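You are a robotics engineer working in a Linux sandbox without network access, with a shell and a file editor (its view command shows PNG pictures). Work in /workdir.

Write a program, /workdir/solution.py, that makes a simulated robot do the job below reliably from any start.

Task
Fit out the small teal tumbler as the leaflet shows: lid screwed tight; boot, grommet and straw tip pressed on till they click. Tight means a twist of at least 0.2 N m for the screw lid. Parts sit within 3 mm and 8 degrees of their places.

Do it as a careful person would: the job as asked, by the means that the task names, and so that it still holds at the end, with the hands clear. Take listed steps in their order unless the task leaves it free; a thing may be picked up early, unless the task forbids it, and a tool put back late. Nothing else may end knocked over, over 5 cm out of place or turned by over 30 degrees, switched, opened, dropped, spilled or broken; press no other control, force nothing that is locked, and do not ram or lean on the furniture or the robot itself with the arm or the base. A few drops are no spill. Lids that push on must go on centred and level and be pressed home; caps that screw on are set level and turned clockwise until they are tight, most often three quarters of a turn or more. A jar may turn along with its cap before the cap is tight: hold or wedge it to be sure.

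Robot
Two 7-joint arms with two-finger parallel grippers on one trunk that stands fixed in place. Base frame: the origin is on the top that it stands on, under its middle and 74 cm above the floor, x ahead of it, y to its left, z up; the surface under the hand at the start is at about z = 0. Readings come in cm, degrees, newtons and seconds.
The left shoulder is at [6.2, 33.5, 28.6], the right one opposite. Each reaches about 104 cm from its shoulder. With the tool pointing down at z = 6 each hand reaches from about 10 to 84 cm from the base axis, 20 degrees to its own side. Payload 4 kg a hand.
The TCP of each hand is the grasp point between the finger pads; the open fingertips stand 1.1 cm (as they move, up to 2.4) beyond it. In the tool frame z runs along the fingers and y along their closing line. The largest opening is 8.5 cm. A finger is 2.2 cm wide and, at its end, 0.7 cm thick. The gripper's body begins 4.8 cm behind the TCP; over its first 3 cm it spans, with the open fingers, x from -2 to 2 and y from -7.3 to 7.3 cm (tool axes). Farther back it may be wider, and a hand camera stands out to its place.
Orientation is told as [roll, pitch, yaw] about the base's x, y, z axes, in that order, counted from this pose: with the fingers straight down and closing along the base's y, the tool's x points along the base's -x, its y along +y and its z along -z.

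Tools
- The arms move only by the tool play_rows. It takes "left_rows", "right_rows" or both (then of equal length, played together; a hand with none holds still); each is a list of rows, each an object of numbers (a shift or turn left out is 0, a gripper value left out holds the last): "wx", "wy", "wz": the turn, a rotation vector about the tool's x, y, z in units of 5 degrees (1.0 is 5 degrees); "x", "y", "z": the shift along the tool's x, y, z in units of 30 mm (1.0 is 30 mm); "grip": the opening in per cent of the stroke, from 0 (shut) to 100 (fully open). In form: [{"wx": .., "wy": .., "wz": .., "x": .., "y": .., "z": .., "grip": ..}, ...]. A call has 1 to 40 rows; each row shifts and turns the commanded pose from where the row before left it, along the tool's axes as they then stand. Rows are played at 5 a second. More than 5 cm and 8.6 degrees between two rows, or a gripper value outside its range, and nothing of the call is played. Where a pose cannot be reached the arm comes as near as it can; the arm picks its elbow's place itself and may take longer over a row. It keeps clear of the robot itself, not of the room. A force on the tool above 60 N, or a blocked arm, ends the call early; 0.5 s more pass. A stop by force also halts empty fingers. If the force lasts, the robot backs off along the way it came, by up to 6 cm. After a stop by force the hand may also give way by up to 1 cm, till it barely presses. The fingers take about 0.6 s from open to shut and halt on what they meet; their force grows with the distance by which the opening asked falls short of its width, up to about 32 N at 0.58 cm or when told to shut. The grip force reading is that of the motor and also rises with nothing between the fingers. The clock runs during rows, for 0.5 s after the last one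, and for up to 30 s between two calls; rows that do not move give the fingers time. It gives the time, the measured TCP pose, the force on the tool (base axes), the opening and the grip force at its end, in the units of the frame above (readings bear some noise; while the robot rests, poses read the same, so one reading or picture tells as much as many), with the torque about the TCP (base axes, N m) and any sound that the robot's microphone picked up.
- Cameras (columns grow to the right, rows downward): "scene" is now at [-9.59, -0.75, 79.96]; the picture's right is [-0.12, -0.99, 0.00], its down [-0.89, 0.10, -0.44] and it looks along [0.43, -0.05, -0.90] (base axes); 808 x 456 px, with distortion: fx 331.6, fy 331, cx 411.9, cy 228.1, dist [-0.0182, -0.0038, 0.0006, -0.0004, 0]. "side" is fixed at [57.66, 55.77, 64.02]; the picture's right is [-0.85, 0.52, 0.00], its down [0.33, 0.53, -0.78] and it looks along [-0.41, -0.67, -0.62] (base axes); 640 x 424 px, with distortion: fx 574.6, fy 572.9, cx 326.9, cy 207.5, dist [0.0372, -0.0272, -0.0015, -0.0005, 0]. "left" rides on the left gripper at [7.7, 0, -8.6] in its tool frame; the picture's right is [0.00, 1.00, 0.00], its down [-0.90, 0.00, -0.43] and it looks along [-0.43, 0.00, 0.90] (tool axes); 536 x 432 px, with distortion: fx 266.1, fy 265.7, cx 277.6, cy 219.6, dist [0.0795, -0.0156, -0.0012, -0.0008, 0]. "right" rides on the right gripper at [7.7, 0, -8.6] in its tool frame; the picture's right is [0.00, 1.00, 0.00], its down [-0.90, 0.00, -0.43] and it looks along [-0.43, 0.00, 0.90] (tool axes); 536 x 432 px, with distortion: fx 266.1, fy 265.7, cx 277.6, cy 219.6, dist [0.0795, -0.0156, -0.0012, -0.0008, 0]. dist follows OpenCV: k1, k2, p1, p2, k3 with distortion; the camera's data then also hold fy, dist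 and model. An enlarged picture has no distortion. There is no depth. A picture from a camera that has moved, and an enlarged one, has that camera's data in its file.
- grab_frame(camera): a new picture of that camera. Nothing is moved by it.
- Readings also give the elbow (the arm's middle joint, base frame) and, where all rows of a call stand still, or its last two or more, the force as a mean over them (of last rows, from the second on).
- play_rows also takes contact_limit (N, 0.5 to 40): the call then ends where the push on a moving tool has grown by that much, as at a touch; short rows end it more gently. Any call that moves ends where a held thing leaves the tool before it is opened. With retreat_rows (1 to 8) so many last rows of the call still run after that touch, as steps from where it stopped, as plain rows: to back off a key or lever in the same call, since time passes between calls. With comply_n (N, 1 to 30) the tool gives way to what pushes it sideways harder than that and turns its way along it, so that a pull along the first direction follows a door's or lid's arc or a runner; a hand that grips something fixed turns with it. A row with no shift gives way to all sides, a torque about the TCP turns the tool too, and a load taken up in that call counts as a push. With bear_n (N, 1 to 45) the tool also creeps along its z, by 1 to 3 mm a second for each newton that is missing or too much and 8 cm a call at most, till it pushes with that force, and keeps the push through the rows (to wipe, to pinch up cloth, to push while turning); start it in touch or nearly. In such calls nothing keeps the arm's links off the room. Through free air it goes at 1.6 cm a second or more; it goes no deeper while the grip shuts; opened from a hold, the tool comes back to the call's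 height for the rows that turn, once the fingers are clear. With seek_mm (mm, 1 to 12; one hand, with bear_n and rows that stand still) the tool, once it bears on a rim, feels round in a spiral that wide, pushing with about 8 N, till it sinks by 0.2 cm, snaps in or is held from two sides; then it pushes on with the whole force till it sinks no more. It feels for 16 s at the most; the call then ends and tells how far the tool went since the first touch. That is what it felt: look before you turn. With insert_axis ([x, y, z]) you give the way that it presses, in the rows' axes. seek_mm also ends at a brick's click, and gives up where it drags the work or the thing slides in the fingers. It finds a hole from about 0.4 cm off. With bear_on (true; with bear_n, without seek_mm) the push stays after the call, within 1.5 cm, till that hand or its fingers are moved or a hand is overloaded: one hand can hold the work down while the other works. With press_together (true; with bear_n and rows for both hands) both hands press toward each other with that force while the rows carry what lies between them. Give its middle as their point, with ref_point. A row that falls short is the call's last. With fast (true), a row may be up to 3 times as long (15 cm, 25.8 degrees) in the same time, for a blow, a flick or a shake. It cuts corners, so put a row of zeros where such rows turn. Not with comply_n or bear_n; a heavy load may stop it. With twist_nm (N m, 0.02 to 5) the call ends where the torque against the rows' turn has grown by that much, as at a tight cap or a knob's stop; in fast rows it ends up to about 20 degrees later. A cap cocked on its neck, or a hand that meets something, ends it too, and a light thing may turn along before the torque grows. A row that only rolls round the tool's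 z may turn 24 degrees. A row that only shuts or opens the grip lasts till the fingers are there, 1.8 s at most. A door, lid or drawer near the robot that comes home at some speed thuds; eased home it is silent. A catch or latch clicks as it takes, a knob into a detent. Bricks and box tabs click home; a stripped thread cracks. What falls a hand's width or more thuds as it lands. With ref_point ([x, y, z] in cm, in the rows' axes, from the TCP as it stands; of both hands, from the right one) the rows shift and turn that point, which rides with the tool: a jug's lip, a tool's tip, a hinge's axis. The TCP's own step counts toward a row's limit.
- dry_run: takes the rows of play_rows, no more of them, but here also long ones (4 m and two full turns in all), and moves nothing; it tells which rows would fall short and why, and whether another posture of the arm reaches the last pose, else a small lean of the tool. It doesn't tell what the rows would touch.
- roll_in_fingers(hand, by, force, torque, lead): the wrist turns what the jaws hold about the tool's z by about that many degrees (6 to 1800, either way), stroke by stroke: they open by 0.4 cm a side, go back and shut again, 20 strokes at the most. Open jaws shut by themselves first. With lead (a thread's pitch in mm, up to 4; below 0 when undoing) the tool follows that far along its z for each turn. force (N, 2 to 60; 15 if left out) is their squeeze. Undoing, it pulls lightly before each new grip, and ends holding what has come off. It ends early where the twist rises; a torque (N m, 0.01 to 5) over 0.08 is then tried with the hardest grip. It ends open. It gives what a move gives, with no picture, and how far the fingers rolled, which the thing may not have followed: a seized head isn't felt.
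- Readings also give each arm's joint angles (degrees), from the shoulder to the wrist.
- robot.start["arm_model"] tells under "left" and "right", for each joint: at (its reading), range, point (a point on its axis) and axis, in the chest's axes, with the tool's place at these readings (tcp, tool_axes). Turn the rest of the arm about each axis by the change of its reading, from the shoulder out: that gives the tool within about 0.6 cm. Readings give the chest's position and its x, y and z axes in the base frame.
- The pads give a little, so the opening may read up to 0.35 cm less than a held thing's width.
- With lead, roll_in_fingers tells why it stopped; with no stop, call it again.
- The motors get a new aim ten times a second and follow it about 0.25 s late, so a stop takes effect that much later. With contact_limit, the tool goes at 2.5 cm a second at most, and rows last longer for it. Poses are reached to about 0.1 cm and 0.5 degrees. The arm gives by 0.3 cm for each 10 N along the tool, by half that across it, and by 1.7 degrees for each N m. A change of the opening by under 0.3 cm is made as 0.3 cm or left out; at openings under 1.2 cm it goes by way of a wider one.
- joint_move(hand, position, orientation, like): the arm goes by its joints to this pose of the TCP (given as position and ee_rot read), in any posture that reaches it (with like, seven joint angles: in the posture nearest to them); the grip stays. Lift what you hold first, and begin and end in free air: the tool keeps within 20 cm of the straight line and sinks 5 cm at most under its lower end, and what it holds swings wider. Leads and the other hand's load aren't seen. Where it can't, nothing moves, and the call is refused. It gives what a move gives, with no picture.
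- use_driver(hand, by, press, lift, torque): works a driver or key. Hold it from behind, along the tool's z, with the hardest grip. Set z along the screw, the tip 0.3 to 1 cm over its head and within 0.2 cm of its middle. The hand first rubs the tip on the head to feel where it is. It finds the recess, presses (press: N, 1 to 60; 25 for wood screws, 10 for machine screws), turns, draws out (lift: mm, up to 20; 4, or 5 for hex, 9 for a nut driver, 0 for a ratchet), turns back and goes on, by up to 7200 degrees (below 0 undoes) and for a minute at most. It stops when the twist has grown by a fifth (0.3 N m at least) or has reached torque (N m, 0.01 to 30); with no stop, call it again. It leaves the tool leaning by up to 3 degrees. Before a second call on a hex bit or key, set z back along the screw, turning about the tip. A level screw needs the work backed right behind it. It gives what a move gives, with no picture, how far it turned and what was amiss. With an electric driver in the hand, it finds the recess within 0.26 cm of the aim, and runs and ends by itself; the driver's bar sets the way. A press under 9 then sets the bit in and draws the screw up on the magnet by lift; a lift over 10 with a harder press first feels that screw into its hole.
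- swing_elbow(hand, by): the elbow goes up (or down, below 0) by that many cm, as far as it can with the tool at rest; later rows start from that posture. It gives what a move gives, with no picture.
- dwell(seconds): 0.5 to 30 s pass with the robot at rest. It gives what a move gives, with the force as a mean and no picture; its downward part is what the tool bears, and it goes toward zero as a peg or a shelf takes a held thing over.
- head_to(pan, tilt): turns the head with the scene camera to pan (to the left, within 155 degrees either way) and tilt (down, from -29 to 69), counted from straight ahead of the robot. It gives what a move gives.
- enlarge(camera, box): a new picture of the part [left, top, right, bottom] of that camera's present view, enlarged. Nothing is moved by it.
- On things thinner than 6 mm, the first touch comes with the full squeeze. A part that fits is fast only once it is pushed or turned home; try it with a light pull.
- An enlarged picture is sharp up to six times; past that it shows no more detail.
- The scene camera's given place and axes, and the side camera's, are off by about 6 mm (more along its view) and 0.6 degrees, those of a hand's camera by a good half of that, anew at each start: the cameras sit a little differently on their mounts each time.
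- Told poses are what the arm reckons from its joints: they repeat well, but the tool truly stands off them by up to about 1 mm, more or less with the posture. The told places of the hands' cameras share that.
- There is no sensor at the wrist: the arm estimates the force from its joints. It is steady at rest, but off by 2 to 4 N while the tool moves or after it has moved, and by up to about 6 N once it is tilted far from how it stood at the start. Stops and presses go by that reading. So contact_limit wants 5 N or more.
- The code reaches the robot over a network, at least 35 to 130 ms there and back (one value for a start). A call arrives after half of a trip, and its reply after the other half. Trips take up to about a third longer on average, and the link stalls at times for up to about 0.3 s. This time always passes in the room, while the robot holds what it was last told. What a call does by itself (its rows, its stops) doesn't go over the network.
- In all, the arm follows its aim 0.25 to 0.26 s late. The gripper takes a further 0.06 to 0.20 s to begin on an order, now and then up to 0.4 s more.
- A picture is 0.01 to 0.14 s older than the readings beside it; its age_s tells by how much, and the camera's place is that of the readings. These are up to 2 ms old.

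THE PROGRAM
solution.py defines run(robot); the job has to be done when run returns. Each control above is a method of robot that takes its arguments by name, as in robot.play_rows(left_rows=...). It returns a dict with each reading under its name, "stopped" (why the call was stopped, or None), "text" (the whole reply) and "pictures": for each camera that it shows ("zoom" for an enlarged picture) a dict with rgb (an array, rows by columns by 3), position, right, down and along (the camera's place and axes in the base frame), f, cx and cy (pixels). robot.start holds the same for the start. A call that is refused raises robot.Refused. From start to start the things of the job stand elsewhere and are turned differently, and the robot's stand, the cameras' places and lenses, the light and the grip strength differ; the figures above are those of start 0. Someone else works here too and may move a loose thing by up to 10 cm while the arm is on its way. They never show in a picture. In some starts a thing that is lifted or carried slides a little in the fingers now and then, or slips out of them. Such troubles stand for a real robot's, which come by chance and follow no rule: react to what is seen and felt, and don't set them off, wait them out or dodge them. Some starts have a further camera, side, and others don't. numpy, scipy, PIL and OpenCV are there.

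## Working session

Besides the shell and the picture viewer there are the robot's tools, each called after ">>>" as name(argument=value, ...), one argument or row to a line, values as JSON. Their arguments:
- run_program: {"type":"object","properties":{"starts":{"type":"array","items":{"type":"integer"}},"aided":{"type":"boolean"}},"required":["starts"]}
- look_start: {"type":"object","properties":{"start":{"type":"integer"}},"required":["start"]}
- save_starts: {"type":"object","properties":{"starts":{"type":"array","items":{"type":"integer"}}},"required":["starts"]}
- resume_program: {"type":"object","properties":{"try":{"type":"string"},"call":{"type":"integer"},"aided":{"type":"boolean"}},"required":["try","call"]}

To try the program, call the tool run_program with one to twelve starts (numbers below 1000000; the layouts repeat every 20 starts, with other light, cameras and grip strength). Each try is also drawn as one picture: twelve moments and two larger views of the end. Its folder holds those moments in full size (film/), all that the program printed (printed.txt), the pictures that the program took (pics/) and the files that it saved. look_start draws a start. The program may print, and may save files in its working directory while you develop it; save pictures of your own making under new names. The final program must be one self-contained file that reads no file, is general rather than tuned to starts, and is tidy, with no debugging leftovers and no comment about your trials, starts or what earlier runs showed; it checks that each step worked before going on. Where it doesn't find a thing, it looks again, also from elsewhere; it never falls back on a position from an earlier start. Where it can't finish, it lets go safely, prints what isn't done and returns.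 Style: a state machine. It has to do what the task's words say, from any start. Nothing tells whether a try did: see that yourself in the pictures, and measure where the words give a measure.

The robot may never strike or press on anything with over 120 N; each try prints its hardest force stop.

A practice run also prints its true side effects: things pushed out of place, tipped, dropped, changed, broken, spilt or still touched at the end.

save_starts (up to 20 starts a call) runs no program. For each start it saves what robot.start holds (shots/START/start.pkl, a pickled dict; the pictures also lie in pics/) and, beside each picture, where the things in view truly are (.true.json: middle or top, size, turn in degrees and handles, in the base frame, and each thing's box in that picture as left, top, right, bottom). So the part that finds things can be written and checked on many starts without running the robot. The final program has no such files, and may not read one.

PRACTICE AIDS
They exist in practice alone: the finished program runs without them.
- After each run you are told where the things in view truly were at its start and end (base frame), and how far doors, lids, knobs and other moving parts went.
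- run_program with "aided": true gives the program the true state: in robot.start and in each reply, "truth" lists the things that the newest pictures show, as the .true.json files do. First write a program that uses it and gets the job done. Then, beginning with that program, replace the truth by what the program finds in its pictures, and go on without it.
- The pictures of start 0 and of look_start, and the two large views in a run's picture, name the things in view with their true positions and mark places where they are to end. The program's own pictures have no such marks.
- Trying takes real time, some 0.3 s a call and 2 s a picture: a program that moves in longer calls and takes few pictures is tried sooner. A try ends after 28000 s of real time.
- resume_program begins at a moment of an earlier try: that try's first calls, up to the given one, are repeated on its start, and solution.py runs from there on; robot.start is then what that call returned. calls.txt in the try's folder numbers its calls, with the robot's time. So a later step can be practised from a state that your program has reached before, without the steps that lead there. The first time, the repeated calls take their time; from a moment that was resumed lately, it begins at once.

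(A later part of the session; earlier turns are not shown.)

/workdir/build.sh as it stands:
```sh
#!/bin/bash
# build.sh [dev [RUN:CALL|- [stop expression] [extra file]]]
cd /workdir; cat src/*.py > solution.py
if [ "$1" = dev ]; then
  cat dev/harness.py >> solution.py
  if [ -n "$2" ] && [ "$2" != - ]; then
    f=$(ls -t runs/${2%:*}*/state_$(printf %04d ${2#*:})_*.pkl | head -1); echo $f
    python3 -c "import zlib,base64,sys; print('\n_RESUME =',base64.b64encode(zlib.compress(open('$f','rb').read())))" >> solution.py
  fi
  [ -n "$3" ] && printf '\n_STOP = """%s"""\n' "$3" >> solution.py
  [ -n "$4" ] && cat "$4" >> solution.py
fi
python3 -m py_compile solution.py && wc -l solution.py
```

View /workdir/w/m.png

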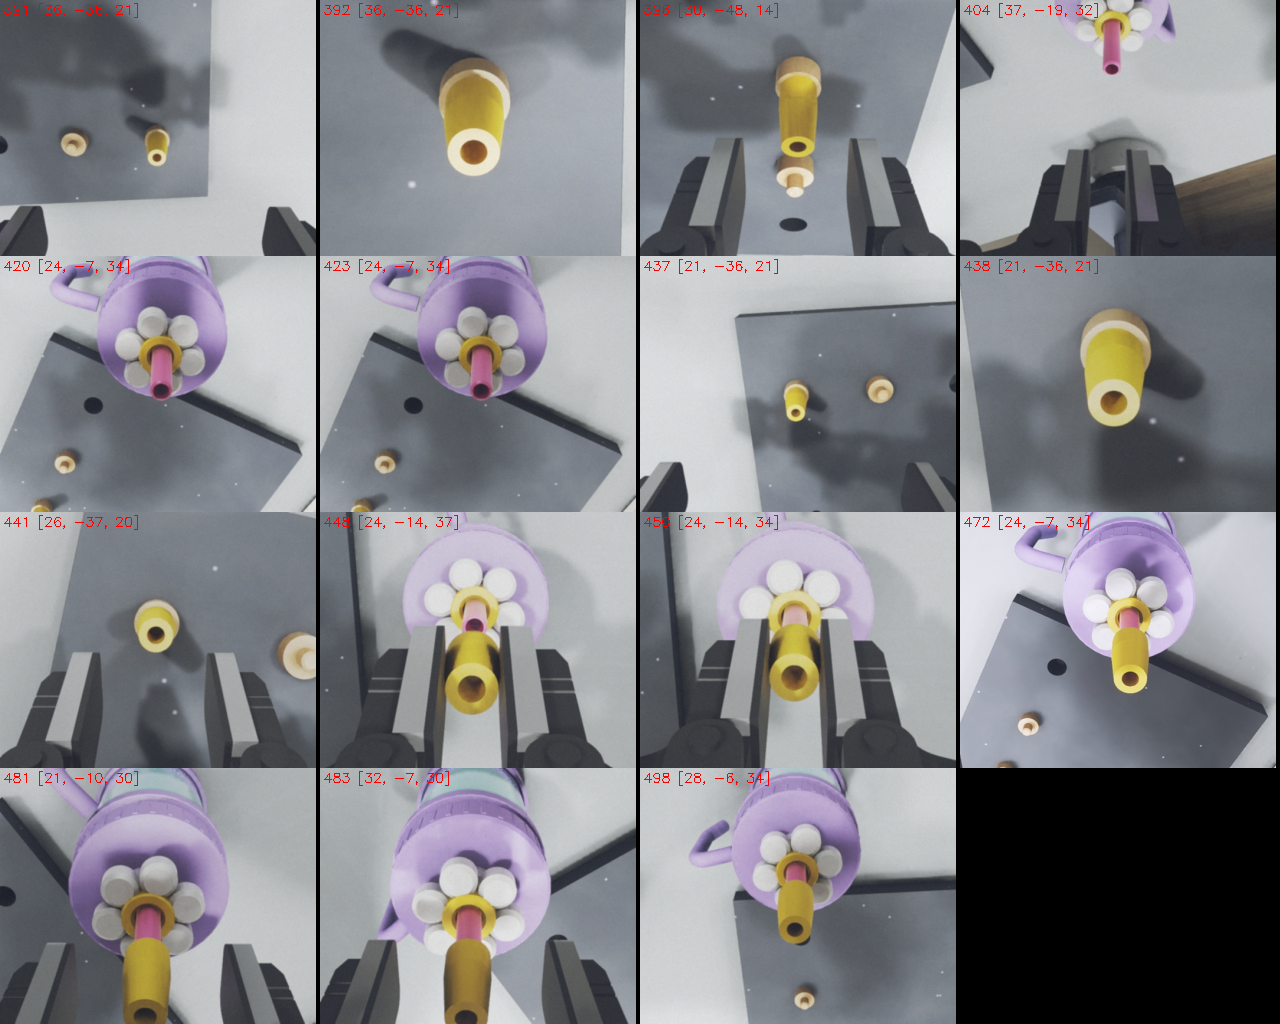

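```bash
cd /workdir && cmp solution.py w/final_073.py && printf 'def run(robot):\n    s = robot.start\n    print(s.get("stopped"), s["left_position"], s["left_force"], s["right_position"], s["right_force"])\n' > solution.py; awk 'NR<385' runs/074_start782/calls.txt | awk '{printf "%s:%s:%s ", $1, $2, substr($4,1,1)}' | fold -w 4000
```

```text
1:2.6:j 2:4.9:j 3:7.3:j 4:9.6:j 5:12.4:j 6:15.2:j 7:17.9:j 8:20.6:j 9:20.7:g 10:22.1:p 11:22.1:e 12:23.4:p 13:23.4:e 14:24.6:p 15:24.7:e 16:25.8:g 17:27.3:p 18:27.4:e 19:28.6:p 20:28.6:e 21:29.9:p 22:29.9:e 23:32.1:h 24:32.1:g 25:32.2:e 26:33.8:e 27:33.9:e 28:34.7:e 29:34.8:e 30:51.9:j 31:54.1:j 32:56.4:j 33:57.1:p 34:57.2:e 35:61.6:j 36:62.4:p 37:62.5:e 38:66.4:p 39:68.4:j 40:68.4:e 41:69.6:p 42:72.5:p 43:74.3:p 44:76.6:p 45:76.7:e 46:83.0:j 47:85.4:j 48:86.5:p 49:88.8:j 50:91.0:j 51:91.1:e 52:92.5:p 53:94.7:p 54:96.3:p 55:97.3:p 56:98.8:p 57:101.6:j 58:104.2:j 59:106.7:j 60:109.4:j 61:111.8:j 62:112.7:p 63:112.8:e 64:114.3:p 65:114.4:e 66:115.4:p 67:116.4:p 68:117.4:p 69:119.7:p 70:121.9:p 71:123.2:p 72:124.2:p 73:125.1:p 74:126.1:p 75:127.0:p 76:128.0:p 77:128.9:p 78:129.9:p 79:130.9:p 80:131.8:p 81:132.8:p 82:133.8:p 83:134.7:p 84:135.7:p 85:136.6:p 86:138.0:p 87:139.6:p 88:141.5:j 89:142.5:p 90:142.5:e 91:145.1:j 92:147.2:j 93:147.9:p 94:148.0:e 95:156.9:p 96:158.4:j 97:158.4:e 98:159.5:p 99:161.2:p 100:162.7:p 101:165.3:p 102:168.5:j 103:169.9:j 104:170.9:p 105:171.2:e 106:172.8:p 107:172.8:e 108:174.0:p 109:174.9:p 110:175.9:p 111:177.1:p 112:178.4:p 113:179.6:p 114:180.9:p 115:182.3:p 116:183.3:p 117:185.1:p 118:186.4:p 119:187.6:p 120:189.3:p 121:191.9:j 122:193.0:p 123:193.1:e 124:195.6:j 125:197.5:j 126:198.9:j 127:199.6:p 128:199.7:e 129:202.2:p 130:204.8:j 131:207.3:j 132:207.3:e 133:208.4:p 134:209.9:p 135:210.9:p 136:213.3:p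 137:216.2:j 138:218.1:j 139:220.0:j 140:220.9:p 141:221.0:e 142:222.4:p 143:222.4:e 144:223.6:p 145:224.6:p 146:225.5:p 147:227.7:p 148:229.1:p 149:230.0:p 150:231.6:p 151:232.6:p 152:233.6:p 153:235.3:p 154:237.2:j 155:238.4:p 156:238.4:e 157:240.8:j 158:241.6:p 159:241.6:e 160:244.5:p 161:246.1:j 162:246.2:e 163:247.2:p 164:249.0:p 165:250.6:p 166:253.0:p 167:254.3:j 168:255.9:j 169:256.8:p 170:256.9:e 171:258.0:p 172:258.1:e 173:259.4:p 174:260.4:p 175:261.4:p 176:262.5:p 177:264.4:p 178:265.8:p 179:266.7:p 180:268.5:p 181:271.2:j 182:273.5:j 183:275.8:j 184:278.1:j 185:280.6:j 186:282.9:j 187:285.2:j 188:286.2:p 189:286.2:e 190:288.9:j 191:291.2:j 192:293.6:j 193:294.3:p 194:297.1:j 195:299.8:j 196:302.5:j 197:302.6:e 198:303.6:p 199:305.6:p 200:307.0:p 201:313.8:p 202:315.2:p 203:316.6:p 204:319.3:j 205:321.9:j 206:324.6:j 207:325.6:p 208:328.6:j 209:331.4:j 210:331.5:e 211:332.5:p 212:334.5:p 213:336.1:p 214:342.9:p 215:344.5:p 216:345.9:p 217:348.1:j 218:350.1:j 219:351.5:j 220:352.7:p 221:352.7:e 222:356.8:j 223:359.3:j 224:361.9:j 225:364.4:j 226:365.2:p 227:367.6:j 228:370.1:j 229:372.4:j 230:373.4:p 231:376.0:j 232:378.5:j 233:378.6:e 234:379.6:p 235:381.6:p 236:382.5:p 237:386.1:p 238:387.7:p 239:389.8:p 240:393.5:p 241:394.5:p 242:395.5:p 243:396.6:p 244:398.4:p 245:399.8:p 246:402.3:j 247:404.8:j 248:407.3:j 249:409.6:j 250:411.9:j 251:414.8:j 252:417.2:j 253:418.3:p 254:418.4:e 255:421.5:j 256:422.3:p 257:422.3:e 258:424.5:e 259:429.9:j 260:432.3:j 261:433.5:p 262:436.3:j 263:438.7:j 264:441.1:j 265:443.5:j 266:444.4:j 267:444.5:e 268:445.5:p 269:447.3:p 270:448.2:p 271:450.8:p 272:452.3:j 273:454.0:j 274:454.9:p 275:455.0:e 276:456.4:p 277:456.4:e 278:457.6:p 279:458.6:p 280:459.6:p 281:461.7:p 282:463.0:p 283:464.3:p 284:465.3:p 285:466.3:p 286:467.2:p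 287:468.2:p 288:469.1:p 289:470.1:p 290:471.1:p 291:472.7:p 292:474.4:p 293:476.2:j 294:477.4:p 295:477.4:e 296:480.2:j 297:482.5:j 298:485.0:j 299:487.2:j 300:489.4:j 301:491.7:j 302:492.4:p 303:492.5:e 304:495.4:p 305:497.4:j 306:499.5:j 307:500.5:j 308:500.5:e 309:501.6:p 310:504.0:p 311:505.1:p 312:507.5:p 313:509.7:j 314:510.6:p 315:510.7:e 316:512.0:p 317:512.1:e 318:513.2:p 319:514.1:p 320:515.1:p 321:517.5:p 322:523.1:p 323:525.5:p 324:526.6:p 325:527.8:p 326:529.5:p 327:530.9:j 328:532.2:p 329:532.3:e 330:535.6:j 331:538.3:j 332:540.9:j 333:543.3:j 334:545.7:j 335:548.0:j 336:550.3:j 337:551.0:p 338:551.1:e 339:554.8:j 340:555.7:j 341:556.5:p 342:556.6:e 343:562.2:e 344:567.9:p 345:569.0:j 346:569.1:e 347:570.2:p 348:
571.9:p 349:572.9:p 350:574.1:p 351:576.6:p 352:578.5:j 353:579.9:j 354:580.9:p 355:580.9:e 356:582.2:p 357:582.2:e 358:583.7:p 359:584.7:p 360:585.6:p 361:588.0:p 362:590.0:p 363:592.0:p 364:593.4:p 365:594.3:p 366:596.5:p 367:599.3:j 368:601.6:j 369:604.0:j 370:606.2:j 371:608.6:j 372:610.7:j 373:613.0:j 374:613.7:p 375:613.8:e 376:617.4:j 377:620.3:j 378:622.7:j 379:625.1:j 380:627.4:j 381:629.6:j 382:630.8:p 383:630.9:e 384:634.5:j 
```

>>> resume_program(
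  try="074_start782",
  call=240,
)

```text
start 782: the program ran to its end; ended at 394 s after 0 calls; force stops 0; side effects: kt cup is still touched; kt lid is still touched; picture: runs/075_start782/film.png
truly, at the start (base frame, cm): silicone boot middle [27.3, -13.4, 1.3], turned -86.0 degrees; ring handle middle [26.4, 9.2, 5.9], turned -98.0 degrees; seal ring middle [28.3, 19.0, 2.9], turned -98.0 degrees; drinking straw middle [39.5, -34.4, 9.1], turned -87.0 degrees; daisy topper middle [28.3, -30.6, 3.2], turned -87.0 degrees; small teal tumbler middle [40.0, 1.9, 4.6], turned -100.0 degrees; screw lid middle [36.7, -21.4, 2.8], turned -123.0 degrees; straw grommet middle [27.9, -25.1, 2.0], turned -87.0 degrees; straw tip middle [28.6, -36.1, 3.9], turned -87.0 degrees; tumbler leaflet middle [59.0, -11.0, 13.3], turned -90.0 degrees; cup parts board middle [32.9, 12.0, 4.6], turned -98.0 degrees; mica tub middle [66.5, -72.0, 3.5], turned -74.0 degrees; lid parts board middle [34.2, -30.2, 1.7], turned -87.0 degrees
truly, at the end (base frame, cm): silicone boot middle [27.6, -13.7, 1.3], turned -131.0 degrees; ring handle middle [26.2, -14.1, 8.4], turned -164.0 degrees; seal ring middle [27.7, -13.7, 12.9], turned -153.0 degrees; drinking straw middle [39.5, -34.4, 9.1], turned -87.0 degrees; daisy topper middle [28.3, -30.6, 3.2], turned -87.0 degrees; small teal tumbler middle [27.6, -13.7, 6.8], turned -66.0 degrees; screw lid middle [27.6, -13.7, 12.8], turned 89.0 degrees; straw grommet middle [27.9, -25.1, 2.0], turned -87.0 degrees; straw tip middle [28.6, -36.1, 3.9], turned -87.0 degrees; lid parts board middle [34.2, -30.2, 1.7], turned -87.0 degrees; cup parts board middle [32.9, 12.0, 4.6], turned -98.0 degrees;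 tumbler leaflet middle [59.0, -11.0, 13.3], turned -90.0 degrees
stopped in row 8 (right hand): the torque grew by the amount asked; the commanded pose is now the measured one [28.16, -13.05, 7.44] [-4.4, -1.0, -2.4] [27.67, -13.63, 14.49] [-0.7, 1.4, 0.5]
```

```bash
cd /workdir && ./build.sh dev && cat w/lg.sh
```

```text
2741 solution.py
#!/bin/bash
# lg.sh RUN [from] [to] [v]: compact log
d=$(ls -d /workdir/runs/$1* | head -1)
python3 - "$d/log.txt" "${2:-0}" "${3:-99999}" "${4:-}" <<'P'
import sys,re
f,a,b,v=sys.argv[1],int(sys.argv[2]),int(sys.argv[3]),sys.argv[4]; n=0
for l in open(f):
    l=l.rstrip(); m=re.match(r'  (\d+) ',l)
    if m: n=int(m[1])
    if not a<=n<=b: continue
    if m and 'v' not in v:
        if 'enlarge' in l: print(' ',n,'look',l.split()[2]); continue
        if not re.search(r'heard|reach|stop|force|touch|twist|block|grip0\.0|left the',l.split(' w=')[-1]+l[:22]): continue
    if m and ' joint ' in l and 'j' not in v and l.rstrip()[-1].isdigit(): continue
    if l.startswith('   after') and re.match(r'   after (next|recover|survey|prepare)',l): continue
    if l.startswith('== next') or 'fit review' in l and 'r' not in v or 'fit calibrate' in l or 'fit register' in l: continue
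    l=re.sub(r"stopped in row (\d+).*",r"STOP\1",l).replace("{'contact_limit':","{c"); l=re.sub(r" age \d+| Mz=\S+","",l); l=re.sub(r'\[ +','[',l); l=re.sub(r' +\]',']',l); l=re.sub(r'(?<=\S) +',' ',l).replace(', ',',').replace("'",'')
    print(l[:260])
P
```

>>> run_program(
  starts=[782,784],
  aided=true,
)

```text
start 782: the program ran to its end; ended at 760 s after 472 calls; force stops 0; side effects: none; picture: runs/076_start782/film.png
truly, at the start (base frame, cm): silicone boot middle [27.3, -13.4, 1.3], turned -86.0 degrees; ring handle middle [26.4, 9.2, 5.9], turned -98.0 degrees; seal ring middle [28.3, 19.0, 2.9], turned -98.0 degrees; drinking straw middle [39.5, -34.4, 9.1], turned -87.0 degrees; daisy topper middle [28.3, -30.6, 3.2], turned -87.0 degrees; small teal tumbler middle [40.0, 1.9, 4.6], turned -100.0 degrees; screw lid middle [36.7, -21.4, 2.8], turned -123.0 degrees; straw grommet middle [27.9, -25.1, 2.0], turned -87.0 degrees; straw tip middle [28.6, -36.1, 3.9], turned -87.0 degrees; tumbler leaflet middle [59.0, -11.0, 13.3], turned -90.0 degrees; cup parts board middle [32.9, 12.0, 4.6], turned -98.0 degrees; mica tub middle [66.5, -72.0, 3.5], turned -74.0 degrees; lid parts board middle [34.2, -30.2, 1.7], turned -87.0 degrees
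truly, at the end (base frame, cm): silicone boot middle [27.9, -13.9, 1.3], turned -135.0 degrees; ring handle middle [26.4, -14.1, 8.4], turned -169.0 degrees; seal ring middle [27.9, -13.8, 12.9], turned -160.0 degrees; drinking straw middle [28.0, -14.0, 10.1], turned -72.0 degrees; daisy topper middle [27.9, -13.9, 15.3], turned -105.0 degrees; small teal tumbler middle [27.9, -13.9, 6.8], turned 112.0 degrees; screw lid middle [27.9, -13.9, 12.8], turned 139.0 degrees; straw grommet middle [27.9, -13.9, 14.0], turned -71.0 degrees; straw tip middle [27.9, -13.9, 19.3], turned -29.0 degrees
[169] lid: it has moved
[472] The tumbler is fitted out.
cpu 94

start 784: the program ran to its end; ended at 874 s after 537 calls; force stops 0; side effects: none; picture: runs/076_start784/film.png
truly, at the start (base frame, cm): silicone boot middle [24.0, -10.7, 1.3], turned -70.0 degrees; ring handle middle [23.5, 5.2, 5.9], turned -87.0 degrees; seal ring middle [23.5, 15.1, 2.9], turned -87.0 degrees; drinking straw middle [34.9, -33.9, 9.1], turned -85.0 degrees; daisy topper middle [23.6, -30.3, 3.2], turned -85.0 degrees; small teal tumbler middle [32.6, 11.7, 4.6], turned -78.0 degrees; screw lid middle [31.8, -19.8, 2.4], turned 68.0 degrees; straw grommet middle [25.7, -19.9, 0.8], turned -159.0 degrees; straw tip middle [24.0, -35.8, 3.9], turned -85.0 degrees; tumbler leaflet middle [53.2, -10.2, 13.3], turned -91.0 degrees; mica tub middle [61.5, -72.0, 3.5], turned -75.0 degrees; cup parts board middle [29.3, 9.1, 4.6], turned -87.0 degrees; lid parts board middle [29.5, -29.8, 1.7], turned -85.0 degrees
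truly, at the end (base frame, cm): silicone boot middle [24.2, -11.1, 1.3], turned -112.0 degrees; ring handle middle [23.0, -11.8, 8.4], turned -151.0 degrees; seal ring middle [24.2, -11.1, 12.9], turned -160.0 degrees; drinking straw middle [24.2, -11.0, 10.1], turned -5.0 degrees; daisy topper middle [24.2, -11.1, 15.3], turned -91.0 degrees; small teal tumbler middle [24.2, -11.1, 6.8], turned -176.0 degrees; screw lid middle [24.2, -11.1, 12.8], turned -129.0 degrees; straw grommet middle [24.2, -11.1, 14.0], turned 174.0 degrees; straw tip middle [24.2, -11.1, 19.3], turned -134.0 degrees
[271] grommet: the left hand fell short: stopped in row 6 (left hand): the force on the tool changed by as much as was asked; the commanded pose now lies on the row's line, as far along as the tool got
[292] grommet: no hand can take it where it lies
[292] grommet: no hand can get at it
[309] grommet: no hand can take it where it lies
[309] grommet: no hand can get at it
[338] grommet: the left hand fell short: stopped in row 6 (left hand): the force on the tool changed by as much as was asked; the commanded pose now lies on the row's line, as far along as the tool got
[537] The tumbler is fitted out.
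cpu 147
```

```bash
cd /workdir && w/lg.sh 076_start784 255 385 | cut -c1-230 | head -150
```

```text
  256 look right
     fit cup_shift score 0.91 shown 0.39 step [-0.01 0.03 0.] [-0. 0. -0.]
     fit <genexpr>:lid score 0.86 shown 1.00 step [-0. -0.03 0.01] [0.12 -0.4 0.02]
     fit <genexpr>:lid score 0.87 shown 1.00 step [-0. -0.03 0.01] [0.1 -0.53 -0.]
     look_on_cup lid at [24.22 -10.94 12.86] err [0.02 0.06 0.06] tilt 0.4/0
   after check cpu 0.7: lid at [24.21 -10.94 12.85] err [0.01 0.06 0.05] tilt 0.0/0
== inspect grommet [256]
  265 look left
     fit look_for:grommet score 0.49 shown 0.93 step [0.45 -1.12 -0.56] [0.03 0. -0.]
     look_for 0.68 grommet at [25.69 -20.14 0.72] err [-0.01 -0.24 -0.08] tilt 0.0/0
  266 look left
     fit look_for:grommet score 0.89 shown 0.90 step [0. -0.02 0.07] [-0.04 0.01 0.01]
     look_for 0.83 grommet at [25.69 -20.16 0.79] err [-0.01 -0.26 -0.01] tilt 0.0/0
     fit settled:grommet score 0.28 shown 1.00 step [0.11 -0.06 -0.] [-0. -0. -0.]
     fit settled:grommet score 0.89 shown 0.90 step [0. 0. 0.] [-0. 0. 0.]
   after inspect cpu 5.3: grommet at [25.69 -20.15 0.77] err [-0.01 -0.25 -0.03] tilt 0.0/0
== pick grommet [266]
  269 look left
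     fit pick:grommet score 0.82 shown 0.76 step [0. -0.01 -0.] [-0. -0. -0.]
  271 l n6 t=436.3 p=[25.71,-20.52,4.33] r=[-0.4,-14.8,90.0] F=[0.7,1.3,0.0] w=3.27 T[25.7,-19.9,0.8]/0 T[24.2,-11.0,6.8]/0 {c 7} STOP6
   after pick cpu 0.8: grommet at [25.69 -20.16 0.77] err [-0.01 -0.26 -0.03] tilt 0.0/0
!! grommet: the left hand fell short: STOP6
== recover grommet [271]
== survey grommet [274]
  282 look scene
     fit <genexpr>:board score 0.96 shown 1.00 step [0.02 0.08 0.02] [0.03 0.01 -0.02]
     fit <genexpr>:board score 0.86 shown 0.97 step [0.12 0.09 -0.02] [0.06 0.05 -0.11]
  283 look left
  284 look right
  285 look scene
  286 look scene
     survey 0.71 grommet at [25.18 -19.81 1.95] err [-0.52 0.09 1.15] tilt 0.8/0
     fit settled:grommet score 0.71 shown 1.00 step [0.01 -0.01 0.] [0. -0. -0.]
     survey 0.84 straw at [34.87 -34.03 9.] err [-0.03 -0.13 -0.1] tilt 0.6/0
     fit settled:straw score 0.82 shown 0.90 step [0.04 -0.03 0.] [0. 0. 0.]
     survey 0.83 tip at [23.97 -35.86 3.92] err [-0.03 -0.06 0.02] tilt 4.1/0
     fit settled:tip score 0.79 shown 1.00 step [0.05 -0.08 0.] [0. -0. -0.]
     fit settled:tip score 0.81 shown 1.00 step [0.04 -0.07 0.] [0. -0. -0.]
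     survey 0.69 daisy at [23.57 -30.16 2.43] err [-0.03 0.14 -0.77] tilt 4.2/0
     fit settled:daisy score 0.69 shown 1.00 step [0. -0.01 0.] [0. 0. 0.12]
     fit settled:daisy score 0.70 shown 1.00 step [0.01 -0.01 0.] [0. 0. 0.12]
== inspect grommet [286]
  291 look right
     fit look_for:grommet score 0.76 shown 1.00 step [-0.1 0.29 0.06] [-0.01 -0.01 -0.]
     look_for 0.67 grommet at [25.62 -19.83 0.83] err [-0.08 0.07 0.03] tilt 0.0/0
  292 look right
     fit look_for:grommet score 0.85 shown 1.00 step [0.01 -0. 0.] [-0.18 -0.17 -0.03]
     look_for 0.73 grommet at [25.63 -19.83 0.83] err [-0.07 0.07 0.03] tilt 0.4/0
     fit settled:grommet score 0.28 shown 1.00 step [-0.13 -0.02 -0.] [-0. 0. 0.]
     fit settled:grommet score 0.85 shown 1.00 step [-0. 0.01 0.01] [-0. -0. -0.]
   after inspect cpu 4.1: grommet at [25.64 -19.85 0.77] err [-0.06 0.05 -0.03] tilt 0.0/0
== pick grommet [292]
!! grommet: no hand can take it where it lies
   after pick cpu 0.5: grommet at [25.64 -19.85 0.77] err [-0.06 0.05 -0.03] tilt 0.0/0
== sweep grommet [292]
   after sweep cpu 1.1: grommet at [25.64 -19.85 0.77] err [-0.06 0.05 -0.03] tilt 0.0/0
!! grommet: no hand can get at it
== recover grommet [292]
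== survey grommet [294]
  300 look scene
     fit <genexpr>:board score 0.95 shown 1.00 step [0.04 0.1 0.02] [0.03 -0. -0.05]
     fit <genexpr>:board score 0.89 shown 0.97 step [0.12 -0.16 -0.01] [0.02 0.02 -0.1]
  301 look left
  302 look right
  303 look scene
  304 look scene
     survey 0.67 grommet at [24.85 -19.67 2.57] err [-0.85 0.23 1.77] tilt 2.0/0
     survey 0.67 daisy at [23.53 -30.51 3.14] err [-0.07 -0.21 -0.06] tilt 2.3/0
     fit settled:grommet score 0.69 shown 1.00 step [0.01 -0.01 0.] [0. 0. -0.]
     fit settled:grommet score 0.64 shown 0.92 step [0.03 -0.03 0.] [0. 0. -0.]
     fit settled:daisy score 0.65 shown 1.00 step [0. 0. 0.] [-0. -0. 0.22]
     fit settled:daisy score 0.63 shown 1.00 step [0. 0. -0.] [-0. -0. 0.2]
     survey 0.88 straw at [34.85 -34.08 9.] err [-0.05 -0.18 -0.1] tilt 0.3/0
     fit settled:straw score 0.88 shown 0.90 step [0.02 -0.01 0.] [0. -0. 0.]
     survey 0.83 tip at [23.93 -35.89 3.92] err [-0.07 -0.09 0.02] tilt 3.9/0
     fit settled:tip score 0.78 shown 1.00 step [0.04 -0.06 0.] [0. -0. -0.]
     fit settled:tip score 0.83 shown 1.00 step [0.03 -0.06 0.] [0. -0. -0.]
== inspect grommet [304]
  308 look right
     fit look_for:grommet score 0.76 shown 1.00 step [0.62 0.11 -0.94] [0.01 0.01 -0.]
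     look_for 0.69 grommet at [25.64 -19.8 0.83] err [-0.06 0.1 0.03] tilt 0.0/0
  309 look right
     fit look_for:grommet score 0.84 shown 1.00 step [0.01 -0. 0.02] [-0.11 -0.11 -0.02]
     look_for 0.78 grommet at [25.64 -19.8 0.85] err [-0.06 0.1 0.05] tilt 0.2/0
     fit settled:grommet score 0.32 shown 1.00 step [-0.11 -0. -0.] [-0. 0. -0.]
     fit settled:grommet score 0.84 shown 1.00 step [-0. 0. 0.] [-0. -0. -0.]
   after inspect cpu 4.3: grommet at [25.66 -19.83 0.77] err [-0.04 0.07 -0.03] tilt 0.0/0
== pick grommet [309]
!! grommet: no hand can take it where it lies
   after pick cpu 0.5: grommet at [25.66 -19.83 0.77] err [-0.04 0.07 -0.03] tilt 0.0/0
== sweep grommet [309]
   after sweep cpu 1.1: grommet at [25.66 -19.83 0.77] err [-0.04 0.07 -0.03] tilt 0.0/0
!! grommet: no hand can get at it
== recover grommet [309]
== survey grommet [311]
  316 look scene
     fit <genexpr>:board score 0.96 shown 1.00 step [0.02 0.06 0.02] [0.03 0.01 -0.14]
     fit <genexpr>:board score 0.89 shown 0.98 step [0.05 -0.24 -0.02] [0.06 0.06 -0.16]
  317 look left
  318 look right
  319 look scene
  320 look scene
     survey 0.70 grommet at [25.11 -19.82 1.99] err [-0.59 0.08 1.19] tilt 0.0/0
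     survey 0.65 daisy at [23.83 -30.81 2.38] err [0.23 -0.51 -0.82] tilt 0.0/0
     fit settled:grommet score 0.72 shown 1.00 step [-0. 0. -0.] [0. 0. 0.]
     fit settled:grommet score 0.65 shown 0.89 step [0.02 -0.01 0.] [0. 0. -0.]
     fit settled:daisy score 0.65 shown 1.00 step [-0. -0. 0.] [-0. -0. 0.14]
     fit settled:daisy score 0.65 shown 1.00 step [-0. 0. -0.] [-0. -0. 0.1]
     survey 0.84 straw at [34.81 -34.1 9.] err [-0.09 -0.2 -0.1] tilt 0.2/0
     fit settled:straw score 0.82 shown 0.90 step [0. -0. -0.] [0. -0. 0.]
     survey 0.83 tip at [24.31 -36.35 3.09] err [0.31 -0.55 -0.81] tilt 0.0/0
     fit settled:tip score 0.84 shown 1.00 step [-0. 0. -0.] [0. -0. -0.]
     fit settled:tip score 0.84 shown 1.00 step [-0.01 0.01 -0.] [0. -0. -0.]
== inspect grommet [320]
  325 look right
     fit look_for:grommet score 0.75 shown 1.00 step [1. 0.06 -1.09] [0.01 0.03 -0.]
     look_for 0.74 grommet at [25.77 -19.81 0.79] err [0.07 0.09 -0.01] tilt 0.0/0
  326 look right
     fit look_for:grommet score 0.89 shown 1.00 step [0. 0.01 0.02] [-0.12 -0.01 -0.02]
     look_for 0.85 grommet at [25.77 -19.8 0.81] err [0.07 0.1 0.01] tilt 0.1/0
     fit settled:grommet score 0.39 shown 1.00 step [0.06 -0.07 0.] [-0. -0. -0.]
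     fit settled:grommet score 0.89 shown 1.00 step [0. 0. 0.] [-0. -0. -0.]
   after inspect cpu 5.2: grommet at [25.77 -19.81 0.77] err [0.07 0.09 -0.03] tilt 0.0/0
== pick grommet [326]
  336 look left
     fit pick:grommet score 0.79 shown 0.64 step [-0.08 -0.34 -0.] [-0. 0. -0.]
  338 l n6 t=558.4 p=[25.72,-20.57,4.32] r=[-0.4,-14.6,88.7] F=[-0.2,1.2,0.5] w=3.34 T[25.7,-19.9,0.8]/0 T[24.2,-11.0,6.8]/0 {c 7} STOP6
   after pick cpu 1.2: grommet at [25.68 -20.15 0.77] err [-0.02 -0.25 -0.03] tilt 0.0/0
!! grommet: the left hand fell short: STOP6
== recover grommet [338]
== survey grommet [341]
  349 look scene
     fit <genexpr>:board score 0.94 shown 1.00 step [0.03 0.07 -0.] [0.01 0.02 -0.12]
     fit <genexpr>:board score 0.91 shown 0.98 step [-0.08 -0.22 -0.02] [0.04 0.06 -0.12]
  350 look left
  351 look right
  352 look scene
  353 look scene
     survey 0.68 grommet at [25.11 -19.8 1.96] err [-0.59 0.1 1.16] tilt 0.0/0
     survey 0.68 daisy at [23.82 -30.82 2.37] err [0.22 -0.52 -0.83] tilt 2.8/0
     fit settled:grommet score 0.70 shown 1.00 step [-0.01 0. -0.] [0. 0. 0.]
     fit settled:grommet score 0.67 shown 0.89 step [0.01 -0.02 0.] [0. 0. -0.]
     fit settled:daisy score 0.68 shown 1.00 step [-0. 0.01 0.] [-0. -0. 0.22]
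     fit settled:daisy score 0.63 shown 1.00 step [-0. 0.01 -0.] [-0. -0. 0.3]
     survey 0.84 straw at [34.88 -34.15 8.99] err [-0.02 -0.25 -0.11] tilt 0.5/0
     fit settled:straw score 0.81 shown 0.90 step [-0.06 0.05 -0.] [-0. -0. -0.]
     survey 0.82 tip at [24.3 -36.34 3.1] err [0.3 -0.54 -0.8] tilt 1.5/0
     fit settled:tip score 0.81 shown 1.00 step [-0.01 -0.01 -0.] [0. -0. -0.]
     fit settled:tip score 0.83 shown 1.00 step [-0.01 0. -0.] [0. -0. -0.]
== inspect grommet [353]
```

```bash
cd /workdir && cat src/60_plans.py
```

```text
# --------------------------------------------------------------------------- planning

SPINS = np.arange(0., 360., 15.)
HANDLE_HEADING = 235.       # toward the robot, where it keeps out of a steadying hand's way
HOVER = 4.5                 # the height from which a part is lined up
REGRIP_COST = 12.           # of putting a part down to take it anew
SWEEP = 6.                  # by which a part is pushed out of a corner
STROKE_ANGLE = 240.         # of one turn of the wrist on the lid


def tightness(gap, least, wanted):
    """A cost that grows as a gap shrinks from wanted to least, and forbids less."""
    return np.where(gap < least, np.inf, 3 * np.maximum(0, (wanted - gap) / (wanted - least)) ** 2)


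def best_way(arm, runs, costs, solids, travel=1 / 300):
    """The cheapest of some runs of tool poses: its index, first joints and cost."""
    index = np.flatnonzero(np.isfinite(costs))
    if not len(index):
        return None, None, np.inf
    joints, cost = arm.postures(runs[index], solids)
    cost = cost + costs[index] + travel * np.abs(joints - arm.joints).max(1)
    best = np.argmin(cost)
    return index[best], joints[best], cost[best]


def best_arm(arms, runs, costs, solids, purpose, **options):
    """The arm that does best with one of the runs, that run's index and its first joints."""
    ways = [(arm, *best_way(arm, runs, costs, solids, **options)) for arm in arms]
    arm, index, joints, cost = min(ways, key=lambda way: way[3])
    if not np.isfinite(cost):
        raise Trouble(f'no hand can {purpose}')
    return arm, index, joints


def plan_look(room, arms, point, heights, part=None):
    """The arm, joints and tool pose for a look down on a point, with the part in plain view."""
    solids = room.solids()
    leans = np.concatenate([np.eye(4)[None], turn('z', SPINS[::3]) @ turn('y', 25)])
    tools = shift(*point) @ pairs(pairs(leans, shift(z=heights)), turn('z', SPINS[::2])) @ HANG
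    costs = tightness(gap_to_solids(place_balls(tools, hand_balls(STROKE)), solids + room.trunk()), 1.5, 4.)
    costs += between(tools[:, :3, 2], -UP) / 15 + norm(tools[:, :3, 3] - point, axis=1) / 4
    if part:
        marks = carry(part.pose, part.hull[::len(part.hull) // 25])
        sights = (tools @ arms[0].mount)[:, None, :3, 3] - marks
        along = np.linspace(0.03, 0.9, 24)[:, None, None]
        rays = marks + along[..., None] * sights
        hidden = sum(np.any(solid.distance(rays) < along, 0) for solid in room.solids([part]) + room.trunk()
                     if solid.distance(point) < 18) > 0
        plain = in_sight(carry(inv(tools), marks).reshape(-1, 3), arms[0].mount[:3, 3], finger_blocks(STROKE))
        costs += 12 * (hidden | ~plain.reshape(sights.shape[:2])).mean(1)
        if part.name == 'straw' and part is not room.placed:        # seen end-on, it shows neither height nor lean
            costs += 6 * np.maximum(0, 1 - np.abs(wrap(between(sights.mean(1), part.pose[:3, 2]), 180.)) / 30)
    arm, index, joints = best_arm(arms, tools[:, None], costs, solids, 'look there')
    return arm, joints, tools[index]


def headings(room, part):
    """The turns about the vertical at which the part may go on, and their costs."""
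    if part.name == 'handle':
        return SPINS, (wrap(SPINS - HANDLE_HEADING) / 45) ** 2
    if part.name == 'daisy':
        return azimuth(room.named['handle'].pose[:3, 0]) + SPINS[::4], np.zeros(6)
    return SPINS, np.zeros(len(SPINS))


def socket(room, part):
    """The pose of the part's place, and the height above it at which the part enters."""
    if part.name == 'boot':
        return shift(*room.free_spot(4.5, [part])), 0.5
    place = shift(*room.named['boot'].pose[:3, 3]) @ shift(z=part.seat)
    return place, max(other.heights(other.pose).max() for other in room.fitted()) - place[2, 3]


def plan_place(room, arm, part, grasp, hold, place, entry):
    """How an arm that holds the part so can put it on: hovering pose, joints and cost."""
    solids = room.solids(room.fitted() + [part])
    spins, costs = headings(room, part)
    seated = place @ turn('z', spins)
    runs = shift(z=[entry + HOVER, 0.]) @ (seated @ inv(hold))[:, None]
    gap = gap_to_solids(place_balls(runs, hand_balls(grasp.opening)), solids + room.trunk()).min(1)
    if part.name == 'handle':
        gap = np.minimum(gap, gap_to_solids(place_balls(seated, part.balls), solids))
    if part.click is not None:          # the pads must not land before it is in
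        cup = [solid for other in room.fitted() for solid in other.solids()]
        costs = costs + tightness(gap_to_solids(place_balls(runs[:, 1], hand_balls(grasp.width)), cup), -0.13, 0.1)
    index, joints, cost = best_way(arm, runs, costs + tightness(gap, 0.3, 2.), solids)
    return (None, None, cost) if index is None else (runs[index, 0], joints, cost)


def ways_to_take(room, arms, part):
    """Every free way to take the part where it lies, cheapest first."""
    neighbours = room.stack() if room.placed else [part]
    cup = [solid for other in room.stack() if other is not part for solid in other.solids()]
    if part.name == 'handle' and part.in_holder():
        neighbours.append(room.post)
    solids = room.solids(neighbours)
    near = [solid for solid in solids + room.trunk() if solid.distance(part.middle()) < 40]
    surface = np.column_stack([part.hull, np.zeros(len(part.hull))])[::len(part.hull) // 150 + 1]
    ways = []
    for pose in (part.pose @ flip for flip in part.ways_up()):
        for grasp in part.grasps:
            lean = between((pose @ grasp.tools)[:, :3, 2], -UP)
            index = np.flatnonzero(lean < 62)
            if not len(index):
                continue
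            grips, wide = grasp.tools[index], hand_balls(grasp.opening)
            back = fingertip(grasp.opening) + 1.5 - carry(inv(grips), surface[:, :3])[..., 2].min(1)
            runs = (pose @ grips)[:, None] @ shift(z=-np.outer(back, [1, .5, .2, 0]))
            gap = np.minimum(gap_to_solids(place_balls(runs, wide), near).min(1),
                             gap_to_solids(place_balls(runs[:, -1], hand_balls(grasp.width)), near))
            costs = grasp.costs[index] + 6 * ~grasp.fits[index] + (lean[index] / 30) ** 2 + tightness(gap, 0.05, 1.)
            if cup:
                wanted = 0.1 if room.placed else 1.5
                costs += 8 * np.maximum(0, wanted - gap_to_solids(place_balls(runs, wide), cup).min(1))
            costs[gap_to_balls(place_balls(grips, wide), surface) < 0.1] = np.inf
            free = np.flatnonzero(np.isfinite(costs))
            for arm in arms if len(free) else ():
                joints, cost = arm.postures(runs[free][:, ::3], solids)
                cost = cost + costs[free] + np.abs(joints - arm.joints).max(1) / 300
                ways += [SimpleNamespace(arm=arm, grasp=grasp, pose=pose, grip=grips[k], fits=grasp.fits[index[k]],
                                         start=runs[k, 0], joints=q, cost=c)
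                         for k, q, c in zip(free, joints, cost) if c < 40]
    return sorted(ways, key=lambda way: way.cost)


def plan_pick(room, arms, part, doubts):
    """The best way to take the part so that it can go on, at once or by a change of hands.

    doubts lists the ways that have failed."""
    place, entry = socket(room, part)
    best, least = None, np.inf
    for way in ways_to_take(room, arms, part)[:120]:
        if way.cost >= least - 0.3:
            break
        hold = inv(way.grip)
        cost = way.cost + 3 * sum(norm(way.start - other.start) < 1.5 for other in doubts)
        if way.fits:
            cost += min(plan_place(room, way.arm, part, way.grasp, hold, place, entry)[2], REGRIP_COST + 6)
        elif best is None or best.fits or cost + 1 < best.cost:
            takes = ways_to_take_over(room, way.arm, part, way.grasp, hold)
            cost += min([take.cost for take in takes] + [REGRIP_COST])
        else:
            continue
        if cost < least:
            best, least = way, cost
    return best


def plan_sweep(room, arms, part):
    """How shut fingertips can sweep the part to a freer place: the arm, its joints and the tool's poses."""
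    solids, middle, hull = room.solids([part]), part.middle(), carry(part.pose, part.hull)
    ways = (turn('z', azimuth(part.pose[:3, 2]) + SPINS[::2]) @ shift(1.))[:, :3, 3]
    ends = middle * (1, 1, 0) + SWEEP * ways
    costs = room.crowding(ends, part.radius + 3, [part]) + norm(ends - room.middle(), axis=1) / 10
    for share in (0.3, 0.6, 1.):
        swept = shift(*(share * SWEEP * ways + 0.3 * UP).T) @ part.pose
        costs[gap_to_solids(place_balls(swept, part.balls), solids) < 0] = np.inf
    tools = pairs(pairs(turn('z', SPINS[::3]), turn('y', [0., 20., 40.])), turn('z', SPINS[::3])) @ HANG
    balls = place_balls(tools, hand_balls(0.))
    tools = shift(z=hull[:, 2].min() + 0.2 - np.min(balls[..., 2] - balls[..., 3], 1)) @ tools
    tools[:, :2, 3] = middle[:2] - fingertip(0.) * tools[:, :2, 2]
    runs = []
    for way in ways:
        behind = np.min((hull - middle) @ way) - 1.8
        path = np.outer(behind + (SWEEP + 1) * np.array([0, 0, .5, 1, 1]), way) + np.outer([3, 0, 0, 0, 3], UP)
        runs.append(shift(*path.T) @ tools[:, None])
    runs = np.concatenate(runs)
    costs = np.repeat(costs, len(tools)) + between(runs[:, 0, :3, 2], -UP) / 15
    costs += tightness(gap_to_solids(place_balls(runs, hand_balls(0.)), solids + room.trunk()).min(1), 0.05, 1.)
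    arm, index, joints = best_arm(arms, runs, costs, solids, 'get at it')
    return arm, joints, runs[index]


def ways_to_take_over(room, giver, part, held_by, hold):
    """The grasps by which the other hand can take the part from the giver and put it on."""
    place, entry = socket(room, part)
    hands = [place_balls(inv(hold), hand_balls(opening)) for opening in (held_by.width, held_by.opening)]
    ways = []
    for flip in () if held_by.flattens else part.ways_up():
        for grasp in (grasp for grasp in part.grasps if grasp.fits.any()):
            grips = grasp.tools[grasp.fits]
            runs = (flip @ grips)[:, None] @ shift(z=[-3., -1.5, 0.])
            shut = place_balls(flip @ grips, hand_balls(grasp.width))
            gap = np.min([gap_to_balls(place_balls(runs, hand_balls(grasp.opening)), hands[0]).min(1),
                          gap_to_balls(shut, hands[0]), gap_to_balls(shut, hands[1])], 0)
            costs = grasp.costs[grasp.fits] + tightness(gap, 0.05, 0.8)
            ways += [SimpleNamespace(grasp=grasp, flip=flip, grip=grip, cost=cost)
                     for grip, cost in zip(grips, costs) if np.isfinite(cost)]
    ways = sorted(ways, key=lambda way: way.cost)[:12]
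    for way in ways:
        way.cost += plan_place(room, giver.other, part, way.grasp, inv(way.grip), place, entry)[2]
    return sorted((way for way in ways if np.isfinite(way.cost)), key=lambda way: way.cost)


def plan_meeting(room, giver, standoff):
    """Where two hands can meet over the table, and how the second one takes the part."""
    taker, part, solids = giver.other, giver.part, room.solids()
    chance = np.random.default_rng(2)
    poses = shift(*chance.uniform((27, -12, 14), (40, 12, 32), (5000, 3)).T)
    poses[:, :3, :3] = Rotation.from_quat(chance.normal(size=(5000, 4))).as_matrix()
    poses = poses @ shift(*-part.centre)
    plans = []
    for way in ways_to_take_over(room, giver, part, giver.grasp, giver.hold)[:6]:
        runs = {giver: poses[:, None] @ inv(giver.hold) @ shift(z=[0., -6.]),
                taker: poses[:, None] @ way.flip @ way.grip @ shift(z=[-standoff, 0.])}
        likely = np.flatnonzero(np.all([(run[:, 0, 2, 2] < 0.2) & (run[:, 0, 1, 2] * SIDES[arm.side] < 0.1)
                                        for arm, run in runs.items()], 0))
        cost = way.cost + poses[likely, 2, 3] / 15 + between(runs[taker][likely, 0, :3, 2], -UP) / 60
        joints = {}
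        for arm, run in runs.items():
            joints[arm], more = arm.postures(run[likely], solids)
            cost = cost + more + np.abs(joints[arm] - arm.joints).max(1) / 300
        for k in np.argsort(cost)[:20]:
            hands = [place_balls(runs[giver][likely[k]], giver.tool_balls()),
                     place_balls(runs[taker][likely[k]], hand_balls(STROKE))]
            links = [link_balls(arm.side, joints[arm][k]) for arm in runs]
            gap = min(*(gap_to_solids(hand, solids + room.trunk()).min() for hand in hands),
                      gap_to_balls(*links) - 2, *(gap_to_balls(hands[i], links[1 - i]).min() - 2 for i in (0, 1)))
            plans.append(SimpleNamespace(way=way, cost=cost[k] + tightness(gap, 2., 5.),
                                         poses={arm: runs[arm][likely[k], 0] for arm in runs},
                                         joints={arm: joints[arm][k] for arm in runs}))
    plan = min(plans, key=lambda plan: plan.cost, default=None)
    return plan if plan and np.isfinite(plan.cost) else None


def plan_lay(room, arm):
    """How the held part can be put down at a free place, as upright as it will rest: joints and tool poses."""
    part, solids = arm.part, room.solids()
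    tools = pairs(turn('z', SPINS), turn('y', np.arange(-60., 61., 6.))) @ HANG
    held = carry(tools @ arm.hold, part.hull[::len(part.hull) // 300 + 1])
    hands = place_balls(tools, hand_balls(arm.grasp.opening))
    bottom = held[..., 2].min(1)
    lowest = np.minimum(bottom, np.min(hands[..., 2] - hands[..., 3], 1) - 0.15)
    tilt = between((tools @ arm.hold)[:, :3, 2], UP)
    unrest = np.min([np.abs(tilt - abs(rest)) for rest, _ in part.rests], 0)
    costs = 6 * (bottom - lowest) + unrest / 5 + tilt / 20 + between(tools[:, :3, 2], -UP) / 40
    spot = room.free_spot(min(part.radius, 6.) + 5, [], (30., 10. * SIDES[arm.side]))
    tools = shift(*(spot - np.column_stack([held[..., :2].mean(1), lowest])).T) @ tools
    runs = shift(z=[4., -0.2]) @ tools[:, None]
    gap = gap_to_solids(place_balls(shift(z=2.) @ tools, arm.tool_balls()), solids + room.trunk())
    index, joints, _ = best_way(arm, runs, costs + tightness(gap, 0.5, 2.), solids)
    if index is None:
        raise Trouble('there is no place to put it down')
    return joints, runs[index]


def lid_grips(room, sweep):
    """Runs of tool poses that come down on the lid and turn it clockwise, and their gaps."""
    lid = room.named['lid']
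    grips = shift(*lid.pose[:3, 3]) @ turn('z', SPINS) @ shift(z=0.6 + fingertip(lid.grasps[0].width)) @ HANG
    runs = grips[:, None] @ np.concatenate([shift(z=[-3.5]), turn('z', np.linspace(0, sweep, int(sweep / 40) + 2))])
    solids = room.solids(room.fitted() + [lid]) + room.trunk()
    return runs, gap_to_solids(place_balls(runs, hand_balls(lid.grasps[0].opening)), solids).min(1)


def plan_turn(room, arms, sweep):
    """The arm, joints and tool pose from which the lid can be turned that far."""
    runs, gap = lid_grips(room, sweep)
    arm, index, joints = best_arm(arms, runs, tightness(gap, 0.5, 2.), room.solids(room.fitted()), 'turn it')
    return arm, joints, runs[index, 0]


def plan_tightening(room, arms, sweep):
    """One hand round the tumbler's body and the other on its lid, clear of each other."""
    lid, handle = room.named['lid'], room.named['handle']
    solids = room.solids(room.fitted() + [lid])
    clasps = pairs(shift(z=[5.5, 7., 8.5]), turn('z', np.arange(-110., 111., 10.)))
    clasps = pairs(clasps, turn('y', [55., 62., 70., 80.]))
    clasps = shift(*room.named['boot'].pose[:3, 3]) @ pairs(clasps, turn('z', [0., 180.])) @ HANG @ shift(z=-0.9)
    clasps = clasps[:, None] @ shift(z=[-7., -3.5, 0.])
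    hands = place_balls(clasps, hand_balls(7.8))
    costs = tightness(gap_to_solids(hands, solids + room.trunk() + handle.solids()[1:]).min(1), 0.6, 2.5)
    costs += tightness(gap_to_solids(hands[:, -1], [solid for part in (room.named['boot'], handle, lid)
                                                    for solid in part.solids()]), 0.3, 1.)
    free = np.flatnonzero(np.isfinite(costs))
    twists, gap = lid_grips(room, sweep)
    turning = place_balls(twists, hand_balls(lid.grasps[0].opening))
    plans = []
    for holder in arms if len(free) else ():
        joints, cost = holder.postures(clasps[free], solids)
        twist_joints, twist_cost = holder.other.postures(twists, solids)
        links = link_balls(holder.other.side, twist_joints)
        for k in np.argsort(cost + costs[free])[:25]:
            body = np.concatenate([hands[free[k], -1], link_balls(holder.side, joints[k])])
            between_arms = np.minimum(gap_to_balls(turning, body).min(1), gap_to_balls(links, body) - 2)
            total = cost[k] + costs[free[k]] + twist_cost + tightness(gap, 0.5, 2.) + tightness(between_arms, 0.8, 3.)
            j = np.argmin(total)
            plans.append(SimpleNamespace(holder=holder, clasp=clasps[free[k]], clasp_joints=joints[k],
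                                         twist=twists[j], twist_joints=twist_joints[j], cost=total[j]))
    plan = min(plans, key=lambda plan: plan.cost, default=None)
    return plan if plan and np.isfinite(plan.cost) else None
```

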